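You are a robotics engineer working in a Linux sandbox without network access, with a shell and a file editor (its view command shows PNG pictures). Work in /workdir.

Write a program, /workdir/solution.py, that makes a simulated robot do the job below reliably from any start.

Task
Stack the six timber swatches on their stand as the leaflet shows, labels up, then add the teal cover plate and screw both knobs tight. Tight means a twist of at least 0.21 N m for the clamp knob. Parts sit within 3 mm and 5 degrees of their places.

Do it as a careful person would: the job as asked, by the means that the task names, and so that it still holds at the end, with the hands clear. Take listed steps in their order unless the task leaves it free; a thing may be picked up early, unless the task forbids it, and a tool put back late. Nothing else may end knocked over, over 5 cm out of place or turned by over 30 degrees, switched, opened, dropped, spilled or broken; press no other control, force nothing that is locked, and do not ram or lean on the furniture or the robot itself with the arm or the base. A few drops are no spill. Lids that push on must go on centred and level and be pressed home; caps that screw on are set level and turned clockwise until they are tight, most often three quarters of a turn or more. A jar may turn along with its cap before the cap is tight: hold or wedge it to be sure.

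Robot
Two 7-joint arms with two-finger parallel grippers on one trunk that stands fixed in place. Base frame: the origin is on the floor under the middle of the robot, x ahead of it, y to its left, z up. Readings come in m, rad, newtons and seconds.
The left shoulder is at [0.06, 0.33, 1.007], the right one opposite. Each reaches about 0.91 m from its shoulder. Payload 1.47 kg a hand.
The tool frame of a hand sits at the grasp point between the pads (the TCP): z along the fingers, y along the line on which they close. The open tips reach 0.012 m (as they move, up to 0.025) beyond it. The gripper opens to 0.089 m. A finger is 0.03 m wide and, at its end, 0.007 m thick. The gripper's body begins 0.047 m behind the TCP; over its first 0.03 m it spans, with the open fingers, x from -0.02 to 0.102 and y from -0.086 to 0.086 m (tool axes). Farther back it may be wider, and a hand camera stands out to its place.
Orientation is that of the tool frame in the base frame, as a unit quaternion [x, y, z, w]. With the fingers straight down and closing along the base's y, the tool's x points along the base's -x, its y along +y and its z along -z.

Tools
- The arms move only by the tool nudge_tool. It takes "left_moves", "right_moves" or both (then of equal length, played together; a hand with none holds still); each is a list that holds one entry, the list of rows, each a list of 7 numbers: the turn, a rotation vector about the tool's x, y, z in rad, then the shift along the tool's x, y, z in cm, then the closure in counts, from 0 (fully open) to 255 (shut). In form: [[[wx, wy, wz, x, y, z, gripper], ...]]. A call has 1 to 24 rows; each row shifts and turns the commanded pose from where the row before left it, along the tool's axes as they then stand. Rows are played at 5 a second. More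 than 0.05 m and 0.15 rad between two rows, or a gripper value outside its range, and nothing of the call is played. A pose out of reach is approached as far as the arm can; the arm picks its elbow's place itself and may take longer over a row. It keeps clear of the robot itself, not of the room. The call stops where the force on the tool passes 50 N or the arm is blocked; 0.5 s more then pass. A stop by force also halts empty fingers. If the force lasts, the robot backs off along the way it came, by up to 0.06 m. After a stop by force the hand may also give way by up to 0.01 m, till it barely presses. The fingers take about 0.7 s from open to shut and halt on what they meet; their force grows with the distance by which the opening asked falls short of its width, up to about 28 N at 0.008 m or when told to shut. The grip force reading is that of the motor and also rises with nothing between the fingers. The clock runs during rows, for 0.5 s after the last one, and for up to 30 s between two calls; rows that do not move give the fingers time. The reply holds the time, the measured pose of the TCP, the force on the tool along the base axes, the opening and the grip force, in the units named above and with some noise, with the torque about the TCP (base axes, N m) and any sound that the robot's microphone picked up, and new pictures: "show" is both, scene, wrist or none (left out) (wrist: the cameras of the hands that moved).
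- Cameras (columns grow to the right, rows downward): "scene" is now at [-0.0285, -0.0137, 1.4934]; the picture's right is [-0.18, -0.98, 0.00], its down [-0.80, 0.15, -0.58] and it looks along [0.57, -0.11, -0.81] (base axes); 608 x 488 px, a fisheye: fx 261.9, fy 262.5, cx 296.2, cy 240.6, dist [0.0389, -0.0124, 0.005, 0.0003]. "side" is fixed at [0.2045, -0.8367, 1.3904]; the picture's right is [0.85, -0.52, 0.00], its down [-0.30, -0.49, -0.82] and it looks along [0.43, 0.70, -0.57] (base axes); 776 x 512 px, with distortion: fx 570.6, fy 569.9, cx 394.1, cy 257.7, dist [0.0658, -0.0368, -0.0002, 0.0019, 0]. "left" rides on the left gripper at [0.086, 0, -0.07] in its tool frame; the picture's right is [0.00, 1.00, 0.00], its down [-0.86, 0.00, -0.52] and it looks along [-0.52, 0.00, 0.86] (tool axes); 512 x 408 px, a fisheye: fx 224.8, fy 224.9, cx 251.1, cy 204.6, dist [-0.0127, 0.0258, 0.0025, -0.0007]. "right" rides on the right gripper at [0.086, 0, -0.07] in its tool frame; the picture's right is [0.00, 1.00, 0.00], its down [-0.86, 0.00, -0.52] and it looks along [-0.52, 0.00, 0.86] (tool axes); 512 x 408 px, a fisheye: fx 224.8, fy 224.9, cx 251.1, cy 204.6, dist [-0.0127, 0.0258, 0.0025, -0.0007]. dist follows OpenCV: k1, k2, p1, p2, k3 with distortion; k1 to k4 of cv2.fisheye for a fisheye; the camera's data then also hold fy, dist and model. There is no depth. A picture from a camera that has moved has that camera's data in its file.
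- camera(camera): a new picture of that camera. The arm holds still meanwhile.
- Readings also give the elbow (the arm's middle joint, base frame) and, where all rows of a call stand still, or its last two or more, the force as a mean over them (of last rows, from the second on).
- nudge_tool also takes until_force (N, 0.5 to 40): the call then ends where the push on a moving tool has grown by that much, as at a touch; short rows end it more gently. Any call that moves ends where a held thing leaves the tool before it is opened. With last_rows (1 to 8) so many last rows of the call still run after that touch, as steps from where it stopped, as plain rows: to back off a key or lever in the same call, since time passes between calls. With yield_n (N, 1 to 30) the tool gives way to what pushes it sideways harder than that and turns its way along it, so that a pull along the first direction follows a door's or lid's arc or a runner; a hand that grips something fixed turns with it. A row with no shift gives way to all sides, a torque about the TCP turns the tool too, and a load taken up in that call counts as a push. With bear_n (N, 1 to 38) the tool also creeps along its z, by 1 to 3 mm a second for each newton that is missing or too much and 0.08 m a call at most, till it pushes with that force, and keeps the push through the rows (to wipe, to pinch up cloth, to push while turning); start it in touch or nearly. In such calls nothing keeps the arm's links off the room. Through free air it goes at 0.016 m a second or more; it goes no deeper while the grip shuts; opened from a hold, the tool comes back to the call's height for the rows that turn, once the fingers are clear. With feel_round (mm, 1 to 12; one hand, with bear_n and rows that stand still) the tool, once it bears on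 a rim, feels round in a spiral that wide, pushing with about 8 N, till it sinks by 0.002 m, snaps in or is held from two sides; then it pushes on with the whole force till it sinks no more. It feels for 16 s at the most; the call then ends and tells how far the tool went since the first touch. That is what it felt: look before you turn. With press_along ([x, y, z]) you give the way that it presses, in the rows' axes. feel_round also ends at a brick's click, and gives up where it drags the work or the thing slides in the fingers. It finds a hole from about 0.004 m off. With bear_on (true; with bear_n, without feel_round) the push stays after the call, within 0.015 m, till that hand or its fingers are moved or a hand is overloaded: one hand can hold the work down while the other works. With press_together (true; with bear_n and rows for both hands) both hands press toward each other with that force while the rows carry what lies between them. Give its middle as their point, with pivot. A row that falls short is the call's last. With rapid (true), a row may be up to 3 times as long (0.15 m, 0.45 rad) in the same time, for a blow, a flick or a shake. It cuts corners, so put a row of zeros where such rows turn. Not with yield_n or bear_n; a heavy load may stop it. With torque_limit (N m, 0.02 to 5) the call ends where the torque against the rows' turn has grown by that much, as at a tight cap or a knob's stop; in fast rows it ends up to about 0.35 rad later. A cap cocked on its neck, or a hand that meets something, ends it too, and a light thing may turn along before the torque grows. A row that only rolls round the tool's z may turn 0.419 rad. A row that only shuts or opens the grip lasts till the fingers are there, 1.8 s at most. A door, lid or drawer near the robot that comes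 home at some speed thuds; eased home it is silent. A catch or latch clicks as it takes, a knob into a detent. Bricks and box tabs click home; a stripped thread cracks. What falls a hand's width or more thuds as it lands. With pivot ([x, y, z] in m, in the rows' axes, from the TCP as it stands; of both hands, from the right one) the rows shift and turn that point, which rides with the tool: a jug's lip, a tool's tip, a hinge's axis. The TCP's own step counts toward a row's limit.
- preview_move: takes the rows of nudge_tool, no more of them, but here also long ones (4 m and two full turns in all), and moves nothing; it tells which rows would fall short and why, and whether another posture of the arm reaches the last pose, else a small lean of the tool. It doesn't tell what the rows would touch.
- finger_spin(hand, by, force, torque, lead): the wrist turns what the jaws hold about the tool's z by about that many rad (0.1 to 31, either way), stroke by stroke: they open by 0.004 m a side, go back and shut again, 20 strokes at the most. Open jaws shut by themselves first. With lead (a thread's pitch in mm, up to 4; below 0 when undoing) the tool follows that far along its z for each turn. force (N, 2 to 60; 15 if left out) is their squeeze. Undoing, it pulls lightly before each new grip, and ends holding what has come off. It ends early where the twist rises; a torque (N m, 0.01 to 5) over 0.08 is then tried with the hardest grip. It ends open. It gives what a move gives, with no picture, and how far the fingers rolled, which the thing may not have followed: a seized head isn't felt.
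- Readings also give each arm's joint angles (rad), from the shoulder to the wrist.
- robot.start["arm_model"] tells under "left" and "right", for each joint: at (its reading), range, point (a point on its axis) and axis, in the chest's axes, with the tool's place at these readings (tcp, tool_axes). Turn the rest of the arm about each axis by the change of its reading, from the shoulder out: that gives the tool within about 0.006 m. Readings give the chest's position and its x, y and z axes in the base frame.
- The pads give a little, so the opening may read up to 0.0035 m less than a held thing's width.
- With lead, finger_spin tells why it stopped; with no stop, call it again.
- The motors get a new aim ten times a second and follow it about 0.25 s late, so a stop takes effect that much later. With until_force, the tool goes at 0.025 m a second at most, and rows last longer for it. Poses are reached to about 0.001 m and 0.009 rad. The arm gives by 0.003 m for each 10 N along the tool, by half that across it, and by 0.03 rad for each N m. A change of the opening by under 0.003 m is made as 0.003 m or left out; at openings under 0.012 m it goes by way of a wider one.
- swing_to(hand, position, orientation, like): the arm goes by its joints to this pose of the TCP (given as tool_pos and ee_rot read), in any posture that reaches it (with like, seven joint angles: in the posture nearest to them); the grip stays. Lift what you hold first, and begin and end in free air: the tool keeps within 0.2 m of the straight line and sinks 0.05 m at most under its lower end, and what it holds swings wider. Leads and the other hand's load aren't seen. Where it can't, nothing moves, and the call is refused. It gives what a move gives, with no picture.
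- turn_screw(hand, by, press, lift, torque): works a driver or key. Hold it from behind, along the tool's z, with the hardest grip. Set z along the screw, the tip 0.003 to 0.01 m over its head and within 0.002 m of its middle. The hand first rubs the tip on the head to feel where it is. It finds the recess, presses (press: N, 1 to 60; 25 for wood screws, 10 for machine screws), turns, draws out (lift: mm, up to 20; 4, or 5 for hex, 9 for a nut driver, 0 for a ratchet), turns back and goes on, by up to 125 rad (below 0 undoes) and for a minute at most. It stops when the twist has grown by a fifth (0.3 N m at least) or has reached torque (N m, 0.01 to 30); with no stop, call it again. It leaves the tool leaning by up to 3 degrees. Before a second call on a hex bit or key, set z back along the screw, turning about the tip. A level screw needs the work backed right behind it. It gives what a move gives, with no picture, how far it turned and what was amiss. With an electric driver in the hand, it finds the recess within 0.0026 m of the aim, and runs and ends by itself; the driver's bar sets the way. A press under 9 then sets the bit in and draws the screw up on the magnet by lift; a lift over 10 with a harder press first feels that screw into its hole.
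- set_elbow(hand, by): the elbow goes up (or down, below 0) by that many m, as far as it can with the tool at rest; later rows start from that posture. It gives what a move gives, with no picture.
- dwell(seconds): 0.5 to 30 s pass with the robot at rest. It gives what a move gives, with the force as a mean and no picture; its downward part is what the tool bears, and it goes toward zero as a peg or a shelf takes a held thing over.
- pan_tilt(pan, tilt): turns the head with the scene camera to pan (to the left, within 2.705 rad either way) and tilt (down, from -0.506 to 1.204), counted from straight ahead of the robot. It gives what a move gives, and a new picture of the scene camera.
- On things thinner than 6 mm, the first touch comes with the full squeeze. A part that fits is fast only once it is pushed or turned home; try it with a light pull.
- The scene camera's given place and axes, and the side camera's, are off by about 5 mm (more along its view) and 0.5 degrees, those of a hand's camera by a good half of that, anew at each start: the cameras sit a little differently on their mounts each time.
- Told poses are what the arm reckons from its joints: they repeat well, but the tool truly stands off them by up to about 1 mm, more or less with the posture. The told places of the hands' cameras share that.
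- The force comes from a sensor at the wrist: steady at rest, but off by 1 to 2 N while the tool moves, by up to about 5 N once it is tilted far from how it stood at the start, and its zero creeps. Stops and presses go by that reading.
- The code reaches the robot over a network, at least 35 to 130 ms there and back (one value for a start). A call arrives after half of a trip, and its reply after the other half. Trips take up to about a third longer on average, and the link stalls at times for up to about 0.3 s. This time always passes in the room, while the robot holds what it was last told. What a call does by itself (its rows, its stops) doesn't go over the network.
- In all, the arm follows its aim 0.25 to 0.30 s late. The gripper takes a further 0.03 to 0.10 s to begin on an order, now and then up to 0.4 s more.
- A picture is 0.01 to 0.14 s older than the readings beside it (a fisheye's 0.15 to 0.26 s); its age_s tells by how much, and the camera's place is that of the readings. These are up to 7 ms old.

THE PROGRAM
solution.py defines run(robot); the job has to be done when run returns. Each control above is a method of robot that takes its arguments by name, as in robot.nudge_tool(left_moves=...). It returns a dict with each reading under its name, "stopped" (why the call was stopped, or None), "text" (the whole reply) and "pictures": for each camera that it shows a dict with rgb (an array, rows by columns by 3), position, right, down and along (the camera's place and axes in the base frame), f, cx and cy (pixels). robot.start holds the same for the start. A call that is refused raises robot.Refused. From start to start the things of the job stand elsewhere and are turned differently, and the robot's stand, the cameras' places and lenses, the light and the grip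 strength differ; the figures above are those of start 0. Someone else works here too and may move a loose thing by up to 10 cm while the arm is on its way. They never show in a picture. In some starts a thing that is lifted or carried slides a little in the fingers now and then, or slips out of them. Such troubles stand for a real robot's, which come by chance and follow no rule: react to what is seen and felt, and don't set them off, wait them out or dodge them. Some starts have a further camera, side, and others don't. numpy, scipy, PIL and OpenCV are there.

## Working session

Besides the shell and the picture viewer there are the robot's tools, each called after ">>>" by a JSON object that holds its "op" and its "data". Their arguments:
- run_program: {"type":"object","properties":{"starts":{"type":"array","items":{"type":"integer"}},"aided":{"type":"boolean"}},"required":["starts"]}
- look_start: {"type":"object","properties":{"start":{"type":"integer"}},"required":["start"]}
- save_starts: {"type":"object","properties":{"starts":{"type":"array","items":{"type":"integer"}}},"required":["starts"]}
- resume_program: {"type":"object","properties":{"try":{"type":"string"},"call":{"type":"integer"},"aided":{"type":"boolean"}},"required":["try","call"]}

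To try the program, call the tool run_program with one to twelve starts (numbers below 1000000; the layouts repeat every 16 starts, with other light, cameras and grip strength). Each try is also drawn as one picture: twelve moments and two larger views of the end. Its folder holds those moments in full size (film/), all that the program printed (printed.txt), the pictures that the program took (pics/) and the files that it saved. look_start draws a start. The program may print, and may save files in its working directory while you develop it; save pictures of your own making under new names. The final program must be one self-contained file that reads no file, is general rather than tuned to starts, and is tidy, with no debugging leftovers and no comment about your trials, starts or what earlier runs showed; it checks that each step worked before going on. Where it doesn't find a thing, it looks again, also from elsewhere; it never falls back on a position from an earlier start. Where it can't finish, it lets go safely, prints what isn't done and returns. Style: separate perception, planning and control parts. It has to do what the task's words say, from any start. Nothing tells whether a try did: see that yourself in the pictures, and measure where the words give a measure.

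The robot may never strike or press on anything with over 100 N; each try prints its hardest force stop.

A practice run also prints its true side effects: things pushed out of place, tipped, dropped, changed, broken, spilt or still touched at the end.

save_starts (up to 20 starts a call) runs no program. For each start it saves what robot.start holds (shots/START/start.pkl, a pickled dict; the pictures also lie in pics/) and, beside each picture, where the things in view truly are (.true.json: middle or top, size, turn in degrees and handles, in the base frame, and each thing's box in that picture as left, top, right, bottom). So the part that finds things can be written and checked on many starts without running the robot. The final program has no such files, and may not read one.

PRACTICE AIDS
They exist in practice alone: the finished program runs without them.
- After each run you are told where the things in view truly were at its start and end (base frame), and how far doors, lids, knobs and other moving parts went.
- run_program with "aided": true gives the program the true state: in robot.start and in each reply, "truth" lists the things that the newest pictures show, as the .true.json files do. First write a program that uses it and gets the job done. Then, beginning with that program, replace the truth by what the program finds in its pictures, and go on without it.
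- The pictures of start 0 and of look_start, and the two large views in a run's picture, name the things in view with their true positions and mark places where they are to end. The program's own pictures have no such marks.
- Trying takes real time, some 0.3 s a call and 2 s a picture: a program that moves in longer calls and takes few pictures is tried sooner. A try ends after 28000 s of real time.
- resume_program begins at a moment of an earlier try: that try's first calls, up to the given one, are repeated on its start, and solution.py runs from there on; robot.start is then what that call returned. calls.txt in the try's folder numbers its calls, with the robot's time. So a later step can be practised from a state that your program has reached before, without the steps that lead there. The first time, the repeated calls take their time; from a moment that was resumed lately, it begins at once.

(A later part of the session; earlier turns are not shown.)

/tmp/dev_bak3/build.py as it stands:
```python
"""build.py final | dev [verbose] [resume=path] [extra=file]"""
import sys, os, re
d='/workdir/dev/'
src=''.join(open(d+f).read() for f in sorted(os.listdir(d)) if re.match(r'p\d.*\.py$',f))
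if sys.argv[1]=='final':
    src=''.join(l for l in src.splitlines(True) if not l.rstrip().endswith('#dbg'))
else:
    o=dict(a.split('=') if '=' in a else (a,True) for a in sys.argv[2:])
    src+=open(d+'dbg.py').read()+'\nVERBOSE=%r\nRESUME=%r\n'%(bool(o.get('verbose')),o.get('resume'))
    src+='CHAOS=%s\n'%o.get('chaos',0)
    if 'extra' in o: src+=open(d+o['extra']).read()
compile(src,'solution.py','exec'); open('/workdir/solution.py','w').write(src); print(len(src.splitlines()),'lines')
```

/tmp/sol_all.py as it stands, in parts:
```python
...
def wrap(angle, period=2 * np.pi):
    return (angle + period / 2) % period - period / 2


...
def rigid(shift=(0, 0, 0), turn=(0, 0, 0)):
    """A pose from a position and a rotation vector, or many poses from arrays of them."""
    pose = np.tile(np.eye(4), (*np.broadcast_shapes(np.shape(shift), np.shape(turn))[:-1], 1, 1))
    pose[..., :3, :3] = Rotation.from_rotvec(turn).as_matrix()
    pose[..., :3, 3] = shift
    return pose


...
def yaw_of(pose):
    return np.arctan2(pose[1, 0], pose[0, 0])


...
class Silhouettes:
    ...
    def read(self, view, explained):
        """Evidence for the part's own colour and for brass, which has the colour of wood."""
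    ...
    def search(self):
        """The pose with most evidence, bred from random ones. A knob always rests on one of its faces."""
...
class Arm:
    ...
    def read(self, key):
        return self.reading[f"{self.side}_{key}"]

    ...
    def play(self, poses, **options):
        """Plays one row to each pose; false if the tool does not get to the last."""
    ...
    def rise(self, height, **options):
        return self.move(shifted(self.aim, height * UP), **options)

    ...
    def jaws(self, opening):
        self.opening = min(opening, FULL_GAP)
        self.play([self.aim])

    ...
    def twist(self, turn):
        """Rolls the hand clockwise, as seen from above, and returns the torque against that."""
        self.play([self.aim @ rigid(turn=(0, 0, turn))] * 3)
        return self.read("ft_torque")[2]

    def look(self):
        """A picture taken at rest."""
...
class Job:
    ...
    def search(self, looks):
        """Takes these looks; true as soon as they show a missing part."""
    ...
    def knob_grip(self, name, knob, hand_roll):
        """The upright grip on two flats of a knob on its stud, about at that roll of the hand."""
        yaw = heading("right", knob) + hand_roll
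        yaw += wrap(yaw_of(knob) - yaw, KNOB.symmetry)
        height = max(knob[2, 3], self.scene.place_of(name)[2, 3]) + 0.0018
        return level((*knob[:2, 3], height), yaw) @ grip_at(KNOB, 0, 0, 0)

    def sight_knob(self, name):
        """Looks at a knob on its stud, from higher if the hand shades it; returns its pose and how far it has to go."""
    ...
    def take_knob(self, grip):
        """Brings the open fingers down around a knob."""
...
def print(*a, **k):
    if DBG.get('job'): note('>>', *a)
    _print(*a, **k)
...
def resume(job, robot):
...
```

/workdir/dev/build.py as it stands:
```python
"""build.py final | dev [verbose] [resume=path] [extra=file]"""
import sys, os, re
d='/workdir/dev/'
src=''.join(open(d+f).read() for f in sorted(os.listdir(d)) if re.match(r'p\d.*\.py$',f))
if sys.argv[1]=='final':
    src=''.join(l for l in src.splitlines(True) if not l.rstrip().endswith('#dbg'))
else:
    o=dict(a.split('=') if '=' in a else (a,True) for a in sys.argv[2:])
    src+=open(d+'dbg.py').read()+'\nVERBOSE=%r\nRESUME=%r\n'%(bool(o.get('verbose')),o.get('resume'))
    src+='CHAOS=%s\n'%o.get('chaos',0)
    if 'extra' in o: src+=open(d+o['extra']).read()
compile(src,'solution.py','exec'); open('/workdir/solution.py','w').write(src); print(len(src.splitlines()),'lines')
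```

```bash
cd /workdir; grep "twists" runs/02[5-9]*/log.txt runs/03*/log.txt | python -c "
import sys,re,numpy as np
R=[]
for l in sys.stdin:
    m=re.search(r'twists (\S+) (\[.*?\]) (\S+) (\S+) (\[.*\])',l); z=float(m[1]); t=np.array(eval(m[2]))
    k=min(6,len(t)); best=np.convolve(t+z,np.ones(k)/k,'valid').max()
    R.append((best,l.split('/')[1],z,len(t),m[3],m[4],m[5]))
R.sort(); print(len(R),'zero mean/sd',np.mean([r[2] for r in R]),np.std([r[2] for r in R]))
for r in R[:16]: print('%.3f'%r[0],*r[1:])
print('steps',sorted(r[3] for r in R))
"; grep -E "\] spin" runs/033_start510/log.txt | cut -c1-260; ls dev/x*.py; grep -l "spin" dev/x*.py; grep -h -i -E "spin|twist" runs/0{0,1}*/printed.txt | cut -c1-330 | grep -v "took a twist" | head -50
```

```text
80 zero mean/sd -0.006562500000000001 0.017692578776142272
0.162 028_start1000 -0.03 13 0.0296 0.0284 [0.8, 0.4, -0.2]
0.190 028_start309 -0.04 8 0.0289 0.0289 [0.4, 1.0, -0.1]
0.197 030_start1006 -0.045 10 0.029 0.0284 [-1.7, -1.5, -2.6]
0.203 029_start1013 -0.0575 6 0.0292 0.0286 [-0.9, -0.1, 0.5]
0.205 029_start1017 -0.01 12 0.03 0.0285 [3.5, -1.9, 0.0]
0.206 029_start1015 -0.0275 18 0.0293 0.0289 [3.5, 0.8, -0.4]
0.207 028_start315 -0.0125 12 0.0292 0.0289 [3.9, 1.3, -0.7]
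0.218 030_start1013 -0.045 9 0.0292 0.0286 [4.0, -1.0, -0.7]
0.225 029_start309 -0.04 9 0.03 0.0283 [0.1, 0.2, 0.3]
0.231 030_start1006 -0.0425 32 0.03 0.0287 [-1.0, -1.7, -0.1]
0.232 028_start1008 -0.0025 6 0.0301 0.0284 [2.7, 0.6, -1.0]
0.234 028_start318 -0.0025 8 0.0289 0.0293 [5.2, -0.2, 0.3]
0.234 033_start510 0.0125 17 0.0292 0.0288 [4.6, -1.0, 0.5]
0.238 029_start1013 -0.04 19 0.0292 0.0286 [3.4, -1.2, -0.2]
0.238 029_start315 -0.01 24 0.03 0.0284 [1.9, -2.8, 0.3]
0.240 028_start1000 -0.03 27 0.0296 0.0287 [1.5, 1.1, -0.3]
steps [4, 5, 5, 6, 6, 6, 6, 7, 7, 7, 7, 7, 8, 8, 8, 8, 8, 9, 9, 9, 9, 9, 9, 9, 10, 10, 10, 11, 11, 12, 12, 12, 12, 13, 13, 13, 13, 14, 14, 15, 15, 15, 16, 16, 16, 16, 17, 18, 18, 18, 18, 19, 19, 19, 19, 20, 20, 22, 23, 23, 23, 24, 24, 24, 24, 24, 25, 26, 27, 27, 30, 30, 30, 30, 32, 32, 34, 48, 50, 62]
[356 590] spin None 6.283 [ 0.6907 -0.067   0.8684] 3.1333
[358 621] spin None 6.283 [ 0.6911 -0.067   0.867 ] 3.1416
[363 656] spin None 6.283 [ 0.6907 -0.0674  0.8658] 3.1359
[365 686] spin None 6.283 [ 0.6905 -0.0664  0.8648] 3.1294
[367 716] spin None 6.283 [ 0.6907 -0.067   0.8636] 3.1333
[370 748] spin None 6.283 [ 0.6915 -0.0668  0.8622] 3.1371
[372 761] spin the twist at the wrist rose to the torque asked for 0.017 [ 0.6903 -0.0666  0.8622] 3.1371
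[499 963] spin None 6.283 [ 0.7055 -0.1209  0.8685] 3.1376
[501 994] spin None 6.283 [ 0.7057 -0.1207  0.8669] 3.1288
[503 1024] spin None 6.283 [ 0.7053 -0.1211  0.8659] 3.1396
[505 1055] spin None 6.283 [ 0.7061 -0.1208  0.8648] 3.1376
[507 1085] spin None 6.283 [ 0.7059 -0.1211  0.8632] 3.1333
[512 1119] spin None 6.283 [ 0.7058 -0.121   0.8623] 3.1371
[514 1136] spin the twist at the wrist rose to the torque asked for 0.471 [ 0.7052 -0.1214  0.8625] 3.1371
dev/x1.py
dev/x10.py
dev/x11.py
dev/x2.py
dev/x3.py
dev/x4.py
dev/x5.py
dev/x6.py
dev/x7.py
dev/x8.py
dev/x9.py
dev/xlib.py
dev/x2.py
dev/x3.py
dev/x4.py
{'stopped': 'the twist at the wrist rose to the torque asked for', 'time': 714.4, 'right_tool_pos': [0.672, -0.0154, 0.8595], 'right_ee_rot': [0.992, -0.128, 0.0, 0.002], 'right_ft_force': [0.1, 0.0, -0.3], 'right_mean force': [0.18, -0.02, -0.43], 'right_ft_torque': [0.04, 0.04, 0.01], 'right_finger_gap': 0.0428, 'right_finger_
stopped: the twist at the wrist rose to the torque asked for
{'stopped': 'the twist at the wrist rose to the torque asked for', 'time': 729.5, 'right_tool_pos': [0.672, -0.0153, 0.8592], 'right_ee_rot': [0.941, -0.34, -0.001, 0.001], 'right_ft_force': [-0.2, -0.2, -0.1], 'right_mean force': [-0.08, -0.01, -0.06], 'right_ft_torque': [0.08, 0.0, 0.01], 'right_finger_gap': 0.0448, 'right_fin
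[345 592] spin None 6.283 [ 0.6725 -0.0155  0.8681] 0.0085
[347 623] spin None 6.283 [ 0.6729 -0.0154  0.8675] 0.0082
[351 656] spin None 6.283 [ 0.6734 -0.0159  0.8664] 0.0108
[356 690] spin None 6.283 [ 0.673  -0.0154  0.8647] 0.002
[361 724] spin None 6.283 [ 0.6727 -0.0155  0.8637] 0.0045
[366 766] spin the twist at the wrist rose to the torque asked for 5.952 [ 0.6728 -0.0157  0.8622] 0.0045
[394 804] twists 0.01 [0.14, 0.1, 0.03, 0.0, 0.13, 0.13, 0.18, 0.24, 0.2, 0.21, 0.26, 0.22, 0.22, 0.31, 0.27, 0.26, 0.31] 0.03 0.0288 [1.4, -0.2, -0.3]
[439 894] spin None 6.283 [ 0.6973 -0.0658  0.8682] 0.002
[441 925] spin None 6.283 [ 0.6979 -0.0657  0.8677] 0.0082
[444 957] spin None 6.283 [ 0.6972 -0.0658  0.8649] 0.0057
[449 992] spin None 6.283 [ 0.6975 -0.0658  0.8648] 0.0072
[451 1023] spin None 6.283 [ 0.697  -0.0659  0.8633] 0.0072
[453 1053] spin None 6.283 [ 0.6967 -0.0662  0.8622] 0.002
[458 1072] spin the twist at the wrist rose to the torque asked for 0.035 [ 0.698  -0.0659  0.8618] 0.0057
[476 1099] twists 0.01 [0.08, 0.01, 0.23, 0.2, 0.29, 0.29, 0.39] 0.03 0.0288 [-1.2, -0.9, 0.8]
[420 726] spin None 6.283 [ 0.6863 -0.0433  0.8662] 0.004
[422 757] spin None 6.283 [ 0.686  -0.0433  0.8652] 0.0072
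[426 791] spin None 6.283 [ 0.6854 -0.0434  0.865 ] 0.006
[429 823] spin None 6.283 [ 0.6866 -0.0435  0.8627] 0.0128
[431 854] spin None 6.283 [ 0.6861 -0.0433  0.8618] 0.0082
[433 885] spin None 6.283 [ 0.6859 -0.0432  0.8606] 0.0028
[438 904] spin the twist at the wrist rose to the torque asked for 0.017 [ 0.686  -0.0435  0.8607] 0.0063
[470 948] twists -0.01 [0.09, 0.16, 0.22, 0.2, 0.2, 0.23, 0.22, 0.21, 0.21, 0.23, 0.24, 0.21, 0.25, 0.27, 0.3, 0.29, 0.24, 0.28, 0.26, 0.28, 0.32] 0.0291 0.0288 [1.2, 0.8, 0.4]
[503 1024] spin None 6.283 [ 0.6906 -0.0991  0.8668] 0.004
[505 1055] spin None 6.283 [ 0.6911 -0.0992  0.8664] 0.0072
[510 1090] spin None 6.283 [ 0.691  -0.0991  0.8648] 0.002
[515 1125] spin None 6.283 [ 0.6903 -0.0991  0.8637] 0.008
[518 1157] spin None 6.283 [ 0.6908 -0.0991  0.8626] 0.0063
[520 1188] spin None 6.283 [ 0.6911 -0.099   0.861 ] 0.0
[524 1208] spin the twist at the wrist rose to the torque asked for 0.646 [ 0.6904 -0.0991  0.8614] 0.002
[552 1248] twists -0.0025 [0.1, 0.07, 0.02, 0.13, 0.13, 0.25, 0.21, 0.23, 0.23, 0.25, 0.15, 0.4, 0.29, 0.23, 0.46] 0.0301 0.0288 [-0.4, -0.1, 0.6]
[356 639] spin None 6.283 [ 0.6914 -0.0342  0.8679] 0.0134
[361 673] spin None 6.283 [ 0.6919 -0.0344  0.8666] 0.0082
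[363 703] spin None 6.283 [ 0.6914 -0.0348  0.8661] 0.0122
[367 735] spin None 6.283 [ 0.6918 -0.0345  0.8654] 0.0072
[372 769] spin None 6.283 [ 0.6916 -0.0347  0.863 ] 0.0072
[374 806] spin the twist at the wrist rose to the torque asked for 5.952 [ 0.6919 -0.0341  0.8611] 0.0134
[404 848] twists -0.0125 [0.04, -0.05, 0.18, 0.18, 0.21, 0.21, 0.26, 0.28, 0.28, 0.19, 0.26, 0.27, 0.23, 0.21, 0.29, 0.3, 0.27, 0.3] 0.03 0.0288 [3.7, -0.6, -0.5]
[434 921] spin None 6.283 [ 0.7071 -0.0879  0.8687] 0.0045
[436 951] spin None 6.283 [ 0.7067 -0.0881  0.8667] 0.0089
[441 985] spin None 6.283 [ 0.7068 -0.0887  0.8658] 0.0089
[443 1015] spin None 6.283 [ 0.707  -0.0884  0.864 ] 0.006
[445 1045] spin None 6.283 [ 0.7065 -0.0885  0.8631] 0.0063
[450 1079] spin None 6.283 [ 0.7069 -0.0885  0.8623] 0.0057
[452 1096] spin the twist at the wrist rose to the torque asked for 0.646 [ 0.707  -0.0882  0.8617] 0.0
[471 1125] twists -0.01 [0.18, 0.27, 0.3, 0.32, 0.29] 0.0288 0.0291 [3.2, 0.4, -0.4]
[408 704] spin None 6.283 [ 0.6837 -0.0299  0.8685] 0.0072
```

```bash
cd /workdir; for f in x2 x3 x4 x11; do echo "--- $f"; cat dev/$f.py | cut -c1-200; done; ls runs | head -30 | tr '\n' ' '; ls runs/033_start510/cp_* | tr '\n' ' '; grep -n -A12 "^\[372 " runs/033_start510/log.txt | cut -c1-210 | head -30
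```

```text
--- x2

def run(robot):
    job = resume(Job(robot), robot); arm = job.right; sc = job.scene; sc.bench = .7405
    name = 'first knob'; shape = KNOB
    sc.confirm("stand", job.look_from("right", sc.poses["stand"] @ hand_pose((0, 0, STUD_HEIGHT + 0.045), 0)))
    job.fetch(name)
    job.load.pose = max([job.load.pose @ level((0, 0, 0), t) for t in turns(shape)], key=lambda p: p[0, 0])
    tips, down = job.over_studs(name)
    job.travel(arm, shifted(tips, .012 * UP))
    job.measure_load(arm, arm.look()); print(job.load.pose)
    tips, down = job.over_studs(name)
    arm.settle(shifted(tips, .004 * UP), job.load.pose[:3, 3])
    arm.move(shifted(tips, -.014 * UP), step=.002, until_force=3)
    note('below tips', (tips[2, 3] - arm.pose[2, 3]) * 1000)
    arm.look(); print([t for t in arm.reading['truth'] if 'knob' in t['name'] or 'stand' in t['name']])
    checkpoint(job, 'on stud')
    for i in range(5):
        r = arm.reading = arm.robot.finger_spin(hand='right', by=6.28, force=30, torque=0.28, lead=1.25); arm.aim = arm.pose; arm.opening = arm.gap
        print({k: v for k, v in r.items() if not k.startswith('left') and k not in ('text', 'truth', 'pictures') and 'chest' not in k})
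        if i == 0: print(r['text'])
        arm.look(); print([t for t in arm.reading['truth'] if 'knob' in t['name'] or 'stand' in t['name']])
--- x3

def run(robot):
    job = resume(Job(robot), robot); arm = job.right; sc = job.scene
    def rep(r):
        print({k: v for k, v in r.items() if not k.startswith('left') and k not in ('text', 'truth', 'pictures') and 'chest' not in k and 'joint' not in k and 'elbow' not in k and 'head' not in k})
    def tr():
        arm.look(); print([(t['centre'], t['yaw']) for t in arm.reading['truth'] if 'knob' in t['name'] or 'stand' in t['name']])
    arm.opening = .043
    t = hand_pose(arm.pose[:3, 3], yaw_of(arm.pose)); t[:2, 3] = (sc.poses['stand'] @ seat('first knob'))[:2, 3]
    arm.settle(t)
    r = arm.reading = arm.robot.finger_spin(hand='right', by=12, force=30, torque=0.28, lead=1.25); arm.aim = arm.pose; arm.opening = arm.gap
    rep(r); print(r['text'][-400:]); tr()
    r = arm.reading = arm.robot.finger_spin(hand='right', by=3, force=30, torque=0.28, lead=1.25); arm.aim = arm.pose; arm.opening = arm.gap
    rep(r); tr()
    v = arm.look()
    f = fit_shape(KNOB, sc.poses['stand'] @ seat('first knob') @ level((0,0,0), 0), [v], LYING * (1,1,5,1,1,3), {0: .002, 1: .002, 5: .4})
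    note('knob', diff(sc.poses['stand'] @ seat('first knob'), f.pose), show(f))
    y = yaw_of(t) + wrap(yaw_of(f.pose) - yaw_of(t), np.pi / 4)
    arm.settle(hand_pose((*t[:2, 3], arm.pose[2, 3]), y)); rep(arm.reading)
    arm.jaws(0); arm.play([arm.aim] * 3); rep(arm.reading)
    for i in range(14):
        arm.play([arm.aim @ rigid(turn=(0, 0, .01))] * 2); note(i, np.degrees(yaw_of(arm.pose)), arm.read('ft_torque'), arm.gap, arm.read('ft_force'))
        if abs(arm.read('ft_torque')[2]) > .33: break
    arm.jaws(.043); tr()
--- x4

def run(robot):
    job = resume(Job(robot), robot); arm = job.right; sc = job.scene; DBG['verbose'] = False
    def tr():
        arm.look(); print([(t['centre'], t['yaw']) for t in arm.reading['truth'] if 'knob' in t['name'] or 'stand' in t['name'] or 'cover' in t['name']])
    arm.opening = .043
    t = hand_pose(arm.pose[:3, 3], yaw_of(arm.pose)); t[:2, 3] = (sc.poses['stand'] @ seat('first knob'))[:2, 3]
    arm.settle(t)
    r = arm.reading = arm.robot.finger_spin(hand='right', by=5.0, force=30, torque=0.2, lead=1.25); arm.aim = arm.pose; arm.opening = arm.gap
    print(r['stopped'], r['fingers rolled']); tr()
    v = arm.look()
    f = fit_shape(KNOB, sc.poses['stand'] @ seat('first knob'), [v], LYING * (1,1,5,1,1,3), {0: .002, 1: .002, 5: .4})
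    y = 0.6 + wrap(yaw_of(f.pose) - 0.6, np.pi / 4)
    arm.settle(hand_pose((*f.pose[:2, 3], arm.pose[2, 3]), y))
    note('zero', arm.read('ft_torque'))
    arm.jaws(0); arm.play([arm.aim] * 3)
    for i in range(48):
        a = arm.aim @ rigid(turn=(0, 0, .05))
        arm.play([a] * 3); note(i, np.degrees(yaw_of(arm.pose)), arm.read('ft_torque'), arm.gap, arm.read('ft_force'), arm.reading['stopped'])
        if i % 8 == 7: tr()
    arm.jaws(.043); tr()
--- x11

def work_survey(self):
    self.survey()
    m = self.scene.missing(); c = DBG['calls']
    while self.scene.missing(): self.locate()
    o = self.scene.outline
    print('missing', m, 'calls', c, DBG['calls'], 'bench %.4f' % self.scene.bench, o.min(0), o.max(0))
Job.work = work_survey
Job.put_away = lambda self: setattr(self, 'active', None)
002_start0 003_start0 004_start0 004_start10 004_start11 004_start12 004_start2 004_start3 004_start4 004_start5 004_start6 004_start9 005_start8 006_start8 007_start1 007_start6 007_start9 008_start6 009_start6 010_start6 011_start6 012_start6 013_start6 014_start100 014_start101 014_start102 014_start103 014_start104 014_start105 014_start106 runs/033_start510/cp_0019.pkl runs/033_start510/cp_0030.pkl runs/033_start510/cp_0041.pkl runs/033_start510/cp_0043.pkl runs/033_start510/cp_0070.pkl runs/033_start510/cp_0088.pkl runs/033_start510/cp_0116.pkl runs/033_start510/cp_0135.pkl runs/033_start510/cp_0164.pkl runs/033_start510/cp_0182.pkl runs/033_start510/cp_0186.pkl runs/033_start510/cp_0213.pkl runs/033_start510/cp_0234.pkl runs/033_start510/cp_0265.pkl runs/033_start510/cp_0290.pkl runs/033_start510/cp_0319.pkl runs/033_start510/cp_0343.pkl runs/033_start510/cp_0346.pkl runs/033_start510/cp_0448.pkl runs/033_start510/cp_0460.pkl runs/033_start510/cp_0464.pkl runs/033_start510/cp_0489.pkl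 runs/033_start510/cp_0492.pkl runs/033_start510/cp_0548.pkl 386:[372 761] spin the twist at the wrist rose to the torque asked for 0.017 [ 0.6903 -0.0666  0.8622] 3.1371
387-[373 762]     r [ 0.6903 -0.0666  0.8858] d(0.2 0.6 -0.5|-0 2 -0) F [0.7, -0.2, 0.7] [0.05, 0.1, 0.02] g 0.044  q [0.4, 0.9, 0.1, 1.0, -0.1, 1.3, 0.3] 
388-[374 765]     r [ 0.6912 -0.0673  0.8858] d(-0.4 -0.3 0.0|3 0 5) F [0.3, 0.1, 0.0] [0.0, 0.05, 0.02] g 0.044  q [0.5, 0.9, -0.2, 1.0, 0.1, 1.3, 1.7] 
389-[375 766] knob first knob d(-1.2 -0.6 -0.4|-0 -1 66) hole:16/0.88 side:33/0.79
390-[376 771]     r [ 0.6903 -0.0663  0.8858] d(0.0 0.2 0.0|-2 1 4) F [0.4, -0.4, 0.0] [0.09, 0.05, 0.01] g 0.044  q [0.2, 0.9, 0.4, 1.0, -0.3, 1.3, -1.4] 
391-[377 772]     r [ 0.6903 -0.0663  0.8858] d(0.0 0.2 0.0|-2 1 4) F [0.5, -0.3, 0.1] [0.06, 0.07, 0.01] g 0.044  q [0.2, 0.9, 0.4, 1.0, -0.3, 1.3, -1.4] 
392-[378 774]     r [ 0.6903 -0.0663  0.862 ] d(-0.5 -0.1 0.6|-2 1 4) F [0.5, -0.2, 0.2] [0.06, 0.06, 0.02] g 0.044 {'until_force': 4} q [0.2, 0.9, 0.4, 1.0, -0.3, 1.2, -1.4] 
393-[379 776]     r [ 0.6903 -0.0663  0.862 ] d(-0.3 -0.0 0.1|-2 1 4) F [0.9, -0.5, -0.1] [0.08, 0.13, 0.03] g 0.044  q [0.2, 0.9, 0.4, 1.0, -0.3, 1.2, -1.4] 
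394-[446 854] twists 0.03 [0.16, 0.2, 0.2, 0.17, 0.21, 0.22, 0.21, 0.2, 0.19, 0.2, 0.2, 0.13, 0.11, 0.16, 0.03, 0.02, -0.01, -0.05, 0.18, 0.2, 0.29, 0.27, 0.25, 0.2, 0.23, 0.28, 0.25, 0.24, 0.23, 0.12, 0.07, 0.
395-[447 855] >> The first knob took a twist of 0.25 N m.
396-[448 857]     r [ 0.6903 -0.0663  0.892 ] d(-0.2 0.4 1.3|1 2 -4) F [0.6, -0.6, 0.0] [0.1, 0.09, 0.02] g 0.0428  q [0.5, 0.9, -0.2, 1.0, 0.2, 1.3, 1.7] 
397-[449 859]     r [ 0.6023 -0.1464  0.8838] d(-0.1 -0.3 1.3|1 -1 1) F [0.5, -0.3, 0.0] [0.06, 0.07, 0.01] g 0.0428  q [0.6, 0.4, -0.3, 1.7, 0.1, 1.0, 1.8] 
398-[450 860]     r [ 0.6023 -0.1464  0.8469] d(0.2 -0.6 0.8|1 -1 1) F [0.5, -0.4, 0.2] [0.08, 0.08, 0.02] g 0.0428  q [0.6, 0.5, -0.3, 1.8, 0.2, 0.9, 1.8] 
```

```bash
cd /workdir/dev; cat > x12.py <<'E'

def run(robot):
    job = resume(Job(robot), robot); arm = job.right; sc = job.scene
    arm.opening = .044; base = arm.pose
    def tr(tag):
        arm.look(); print(tag, [(t['name'][-5:], t['centre'], t['yaw'], {k: v for k, v in t.items() if k not in ('name', 'centre', 'yaw', 'box', 'size')}) for t in arm.reading['truth'] if ('knob' in t['name'] and t['centre'][2] > .8) or 'stand' in t['name']])
    def many(tag, n=16):
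        t = [arm.twist(0.0) for _ in range(n)]; print(tag, '%.3f (first half %.3f, second %.3f) sd %.3f' % (np.mean(t), np.mean(t[:n // 2]), np.mean(t[n // 2:]), np.std(t)), arm.gap, arm.read('finger_force'), arm.read('ft_force'))
    def spin(**k):
        r = arm.reading = arm.robot.finger_spin(hand='right', **k); arm.aim = arm.pose; arm.opening = arm.gap
        print('spin', k, r['stopped'], r['fingers rolled'])
    def regrip():
        arm.jaws(.044); arm.rise(.025); knob, left = job.sight_knob('first knob'); print('seen yaw %.1f' % np.degrees(wrap(yaw_of(knob), np.pi / 4))); job.take_knob(job.knob_grip('first knob', knob, 1.2))
    tr('start'); many('zero')
    arm.jaws(0); many('shut', 8)
    for i in range(4):
        arm.twist(.08); many('turned %d' % i)
    tr('after slow'); regrip()
    for q in (.24, .27, .3, .34):
        spin(by=1.0, force=60, torque=q); tr('after spin'); regrip()
E
python build.py dev resume=/workdir/runs/033_start510/cp_0346.pkl extra=x12.py
```

```text
2194 lines
```

>>> {"op": "resume_program", "data": {"try": "033_start510", "call": 379, "aided": true}}

```text
start 510: the program ran to its end; ended at 1057 s after 160 calls; force stops 0; side effects: none; picture: runs/034_start510/film.png
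truly, at the start (base frame, m): swatch stand middle [0.787, -0.105, 0.793], turned -89.0 degrees; ipe swatch middle [0.666, -0.404, 0.746], turned 5.0 degrees; teak swatch middle [0.664, 0.081, 0.746], turned 0.0 degrees; cedar swatch middle [0.747, -0.496, 0.746], turned 3.0 degrees; oak swatch middle [0.677, 0.288, 0.746], turned 25.0 degrees; larch swatch middle [0.625, 0.159, 0.746], turned -7.0 degrees; pine swatch middle [0.614, -0.304, 0.746], turned -15.0 degrees; cover plate middle [0.589, -0.027, 0.744], turned -104.0 degrees; clamp knob middle [0.604, -0.146, 0.748], turned -110.0 degrees; clamp knob middle [0.572, -0.223, 0.748], turned -67.0 degrees
truly, at the end (base frame, m): swatch stand middle [0.714, -0.154, 0.793], turned -75.0 degrees; ipe swatch middle [0.714, -0.152, 0.759], turned -75.0 degrees; teak swatch middle [0.712, -0.143, 0.771], turned -75.0 degrees; cedar swatch middle [0.708, -0.132, 0.783], turned -75.0 degrees; oak swatch middle [0.705, -0.123, 0.795], turned -74.0 degrees; larch swatch middle [0.703, -0.113, 0.807], turned -75.0 degrees; pine swatch middle [0.7, -0.104, 0.819], turned -74.0 degrees; cover plate middle [0.698, -0.094, 0.829], turned 105.0 degrees; clamp knob middle [0.604, -0.146, 0.748], turned -110.0 degrees; clamp knob middle [0.69, -0.067, 0.841], turned 177.0 degrees; swatch stack leaflet middle [0.969, -0.101, 0.873], turned -90.0 degrees
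start [('stand', [0.714, -0.154, 0.793], -75.0, {'tilt': 0, 'foot_top_z': [0.74, 0.846]}), (' knob', [0.691, -0.067, 0.841], -138.0, {'tilt': 0, 'foot_top_z': [0.833, 0.85]})]
zero 0.027 (first half 0.028, second 0.028) sd 0.004 0.044 0.1 [0.7, -0.2, 0.0]
shut 0.100 (first half 0.098, second 0.103) sd 0.007 0.0292 20.5 [1.9, -0.4, 1.3]
turned 0 0.113 (first half 0.121, second 0.104) sd 0.015 0.0292 21.0 [4.1, 1.0, 0.0]
turned 1 0.118 (first half 0.124, second 0.112) sd 0.015 0.0288 21.0 [5.1, 0.6, 0.3]
turned 2 0.120 (first half 0.131, second 0.109) sd 0.019 0.0288 20.2 [4.9, 0.5, 0.1]
turned 3 0.110 (first half 0.116, second 0.104) sd 0.016 0.0288 20.6 [1.5, -0.8, 0.3]
after slow [('stand', [0.714, -0.154, 0.793], -75.0, {'tilt': 0, 'foot_top_z': [0.74, 0.846]}), (' knob', [0.691, -0.067, 0.841], -159.0, {'tilt': 0, 'foot_top_z': [0.833, 0.85]})]
seen yaw 1.6
spin {'by': 1.0, 'force': 60, 'torque': 0.24} the twist at the wrist rose to the torque asked for 0.017
after spin [('stand', [0.714, -0.154, 0.793], -75.0, {'tilt': 0, 'foot_top_z': [0.74, 0.846]}), (' knob', [0.691, -0.067, 0.841], -164.0, {'tilt': 0, 'foot_top_z': [0.833, 0.85]})]
seen yaw -6.2
spin {'by': 1.0, 'force': 60, 'torque': 0.27} the twist at the wrist rose to the torque asked for 0.017
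after spin [('stand', [0.714, -0.154, 0.793], -75.0, {'tilt': 0, 'foot_top_z': [0.74, 0.846]}), (' knob', [0.691, -0.067, 0.841], -173.0, {'tilt': 0, 'foot_top_z': [0.833, 0.85]})]
seen yaw -16.8
spin {'by': 1.0, 'force': 60, 'torque': 0.3} None 0.995
after spin [('stand', [0.714, -0.154, 0.793], -75.0, {'tilt': 0, 'foot_top_z': [0.74, 0.846]}), (' knob', [0.69, -0.067, 0.841], -179.0, {'tilt': 0, 'foot_top_z': [0.833, 0.85]})]
seen yaw -21.6
spin {'by': 1.0, 'force': 60, 'torque': 0.34} the twist at the wrist rose to the torque asked for 0.017
after spin [('stand', [0.714, -0.154, 0.793], -75.0, {'tilt': 0, 'foot_top_z': [0.74, 0.846]}), (' knob', [0.69, -0.067, 0.841], 177.0, {'tilt': 0, 'foot_top_z': [0.833, 0.85]})]
seen yaw 19.6
```

```bash
cd /workdir/dev; cat > x13.py <<'E'

def run(robot):
    job = resume(Job(robot), robot); arm = job.right; sc = job.scene
    arm.opening = .043; state = dict(last=None, total=0)
    def yaw():
        k = [t for t in arm.reading['truth'] if 'knob' in t['name'] and t['centre'][2] > .8]
        s = [t for t in arm.reading['truth'] if 'stand' in t['name']]
        y = k[0]['yaw'] - s[0]['yaw']
        if state['last'] is not None: state['total'] -= wrap(y - state['last'], 360)
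        state['last'] = y; return state['total']
    def regrip(r):
        arm.jaws(.044); arm.rise(.025); knob, left = job.sight_knob('first knob'); job.take_knob(job.knob_grip('first knob', knob, r))
    def series(turn, n):
        zero = np.mean([arm.twist(0.0) for _ in range(3)]); arm.jaws(0); out = []
        for i in range(n):
            arm.play([arm.aim @ rigid(turn=(0, 0, turn))] * 3, **({'show': 'wrist'} if i % 2 else {}))
            out.append(('%d:' % yaw() if i % 2 else '') + '%.2f' % (arm.read('ft_torque')[2] - zero))
        print(turn, ' '.join(out))
    arm.look(); yaw(); print(state)
    regrip(-1.5); series(-.05, 56)
    regrip(-1.5); series(-.1, 14)
    regrip(1.5); series(.1, 28)
    regrip(1.5); series(.05, 56)
    arm.jaws(.044); arm.rise(.03)
E
python build.py dev resume=/workdir/runs/033_start510/cp_0346.pkl extra=x13.py
```

```text
2198 lines
```

>>> {"op": "resume_program", "data": {"try": "033_start510", "call": 447, "aided": true}}

```text
start 510: the program ran to its end; ended at 1139 s after 221 calls; force stops 0; side effects: none; picture: runs/035_start510/film.png
truly, at the start (base frame, m): swatch stand middle [0.787, -0.105, 0.793], turned -89.0 degrees; ipe swatch middle [0.666, -0.404, 0.746], turned 5.0 degrees; teak swatch middle [0.664, 0.081, 0.746], turned 0.0 degrees; cedar swatch middle [0.747, -0.496, 0.746], turned 3.0 degrees; oak swatch middle [0.677, 0.288, 0.746], turned 25.0 degrees; larch swatch middle [0.625, 0.159, 0.746], turned -7.0 degrees; pine swatch middle [0.614, -0.304, 0.746], turned -15.0 degrees; cover plate middle [0.589, -0.027, 0.744], turned -104.0 degrees; clamp knob middle [0.604, -0.146, 0.748], turned -110.0 degrees; clamp knob middle [0.572, -0.223, 0.748], turned -67.0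 degrees
truly, at the end (base frame, m): swatch stand middle [0.714, -0.154, 0.793], turned -75.0 degrees; ipe swatch middle [0.713, -0.152, 0.759], turned -75.0 degrees; teak swatch middle [0.711, -0.143, 0.771], turned -75.0 degrees; cedar swatch middle [0.708, -0.132, 0.783], turned -75.0 degrees; oak swatch middle [0.705, -0.124, 0.795], turned -74.0 degrees; larch swatch middle [0.703, -0.113, 0.807], turned -75.0 degrees; pine swatch middle [0.7, -0.104, 0.819], turned -74.0 degrees; cover plate middle [0.697, -0.095, 0.829], turned 105.0 degrees; clamp knob middle [0.604, -0.146, 0.748], turned -110.0 degrees; clamp knob middle [0.69, -0.067, 0.841], turned 156.0 degrees; swatch stack leaflet middle [0.969, -0.101, 0.873], turned -90.0 degrees
{'last': 229.0, 'total': 0}
-0.05 -0.11 -1:-0.15 -0.07 -1:-0.05 -0.04 -1:0.01 0.06 -2:-0.19 -0.24 -5:-0.29 -0.25 -10:-0.28 -0.24 -14:-0.25 -0.29 -20:-0.24 -0.22 -25:-0.24 -0.17 -31:-0.22 -0.14 -36:-0.18 -0.21 -42:-0.17 -0.16 -48:-0.17 -0.17 -53:-0.17 -0.13 -59:-0.11 -0.11 -65:-0.11 -0.13 -71:-0.09 -0.08 -77:-0.10 -0.09 -82:-0.10 -0.07 -88:-0.08 -0.09 -94:-0.08 -0.05 -100:-0.06 -0.07 -105:-0.06 -0.05 -111:-0.05 -0.05 -117:-0.05 -0.04 -123:-0.03 -0.04 -129:-0.04 -0.04 -135:-0.04
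-0.1 -0.04 -146:-0.03 -0.02 -157:-0.03 -0.02 -169:-0.02 -0.04 -179:-0.02 -0.03 -191:-0.02 -0.02 -202:0.01 0.00 -212:-0.03
0.1 -0.03 -201:-0.00 -0.00 -190:0.02 0.02 -180:0.01 0.02 -168:0.03 0.02 -157:0.01 0.02 -146:0.03 0.03 -134:0.04 0.02 -123:0.02 0.05 -112:0.05 0.08 -101:0.08 0.10 -89:0.10 0.07 -78:0.13 0.16 -67:0.17 0.16 -56:0.17
0.05 0.18 -51:0.18 0.22 -46:0.19 0.21 -41:0.23 0.23 -38:0.23 0.22 -37:0.17 0.16 -37:0.18 -0.01 -36:0.08 0.05 -36:0.02 -0.05 -36:0.18 0.20 -33:0.27 0.19 -27:0.24 0.20 -22:0.29 0.28 -17:0.07 0.32 -15:0.24 0.20 -14:0.14 0.19 -14:0.07 0.15 -13:0.12 0.11 -13:0.03 0.04 -13:0.08 0.23 -12:0.24 0.35 -7:0.37 0.28 -4:0.26 0.24 -3:0.19 0.20 -3:0.17 0.14 -3:0.14 0.11 -3:0.06 0.04 -3:-0.03 0.20 -2:0.27
```

```bash
cd /workdir/dev; ls; cat build.py; wc -l p*.py; grep -n "def plan_drag" -A60 p*.py | head -120
```

```text
L
build.py
cam0.py
dbg.py
dv.py
e1.py
e2.py
e3.py
ed.py
kin.py
old
old2
old3
old4
old5
old6
p0_model.py
p1_perception.py
p2_calib.py
p2b_colour.py
p3_find.py
p4_plan.py
p5_control.py
p6_job.py
t1.py
t10.py
t11.py
t12.py
t13.py
t14.py
t15.py
t16.py
t17.py
t18.py
t19.py
t2.py
t20.py
t21.py
t22.py
t23.py
t24.py
t25.py
t26.py
t27.py
t28.py
t29.py
t3.py
t30.py
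t31.py
t32.py
t33.py
t34.py
t35.py
t36.py
t37.py
t38.py
t39.py
t3g.py
t4.py
t40.py
t5.py
t6.py
t7.py
t8.py
t9.py
x1.py
x10.py
x11.py
x12.py
x13.py
x2.py
x3.py
x4.py
x5.py
x6.py
x7.py
x8.py
x9.py
xlib.py
"""build.py final | dev [verbose] [resume=path] [extra=file]"""
import sys, os, re
d='/workdir/dev/'
src=''.join(open(d+f).read() for f in sorted(os.listdir(d)) if re.match(r'p\d.*\.py$',f))
if sys.argv[1]=='final':
    src=''.join(l for l in src.splitlines(True) if not l.rstrip().endswith('#dbg'))
else:
    o=dict(a.split('=') if '=' in a else (a,True) for a in sys.argv[2:])
    src+=open(d+'dbg.py').read()+'\nVERBOSE=%r\nRESUME=%r\n'%(bool(o.get('verbose')),o.get('resume'))
    src+='CHAOS=%s\n'%o.get('chaos',0)
    if 'extra' in o: src+=open(d+o['extra']).read()
compile(src,'solution.py','exec'); open('/workdir/solution.py','w').write(src); print(len(src.splitlines()),'lines')
   197 p0_model.py
   269 p1_perception.py
    44 p2_calib.py
   191 p2b_colour.py
   304 p3_find.py
   377 p4_plan.py
   125 p5_control.py
   591 p6_job.py
  2098 total
p4_plan.py:341:def plan_drag(scene):
p4_plan.py-342-    """The shift of the inner stud that brings the stand within reach and the poses that it may pass; or None."""
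p4_plan.py-343-    stand, plans = scene.poses["stand"], []
p4_plan.py-344-    for bearing in np.radians(np.arange(150, 241, 10)):
p4_plan.py-345-        direction = np.array([np.cos(bearing), np.sin(bearing), 0.0])
p4_plan.py-346-        reaches = [building_reach(pose) for pose in dragged(stand, direction, 0.25, 0.6)]
p4_plan.py-347-        if max(reaches) > SPARE_REACH + 0.012:
p4_plan.py-348-            length = 0.01 * np.argmax(np.array(reaches) > SPARE_REACH + 0.012)
p4_plan.py-349-            ways = [dragged(stand, direction, length, swivel)[1:] for swivel in (0.3, 0.9)]
p4_plan.py-350-            swept = [pose for pair in zip(*ways) for pose in pair]
p4_plan.py-351-            hindrance = sum(0.03 if name in KNOBS or name == "cover" else 0.08 for name in in_the_way(scene, swept))
p4_plan.py-352-            plans.append((length + hindrance, length * direction, swept))
p4_plan.py-353-    return min(plans, key=lambda plan: plan[0])[1:] if plans else None
p4_plan.py-354-
p4_plan.py-355-
p4_plan.py-356-STAND_BACK = rigid((0, 0, -0.08))      # from a hold on the stand to where the hand looks at it
p4_plan.py-357-
p4_plan.py-358-
p4_plan.py-359-def stand_grip(scene):
p4_plan.py-360-    """The tool pose and opening that take the stand by its inner stud or, once that is covered, across the stack."""
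p4_plan.py-361-    stand, lean = scene.poses["stand"], np.radians(30)
p4_plan.py-362-    if len(scene.stacked) > 4:
p4_plan.py-363-        return stand @ hand_pose((0.018, 0, 0.029), np.pi, lean) @ rigid((0, 0, -tip_reach(0.05))), FULL_GAP - 0.01
p4_plan.py-364-    stack = seat(scene.stacked[-1])[2, 3] if scene.stacked else 0.0
p4_plan.py-365-    place = apply(stand, (STUD_X[1], 0, max(STUD_HEIGHT - 0.022, stack + 0.034)))
p4_plan.py-366-    return hand_pose(place, wrap(yaw_of(stand) + np.pi / 2, np.pi), lean), 0.028
p4_plan.py-367-
p4_plan.py-368-
p4_plan.py-369-def plan_push(stand, home):
p4_plan.py-370-    """The tool pose, in the stand's frame, with both open fingertips on the stack's flank to push it home; or None."""
p4_plan.py-371-    across = (home - stand)[:3, 3] @ stand[:3, 1]
p4_plan.py-372-    side = np.sign(across)
p4_plan.py-373-    corner = hand_pose((-0.015, -side * SHAPES["cedar"].width / 2, 0.03), side * np.pi / 2, np.radians(40))
p4_plan.py-374-    push = corner @ rigid((-FINGER_HALF_WIDTH, 0, -tip_reach(FULL_GAP)))
p4_plan.py-375-    return push if abs(across) > 0.012 and reachable("right", np.array([stand, home]) @ push).all() else None
p4_plan.py-376-
p4_plan.py-377-
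```

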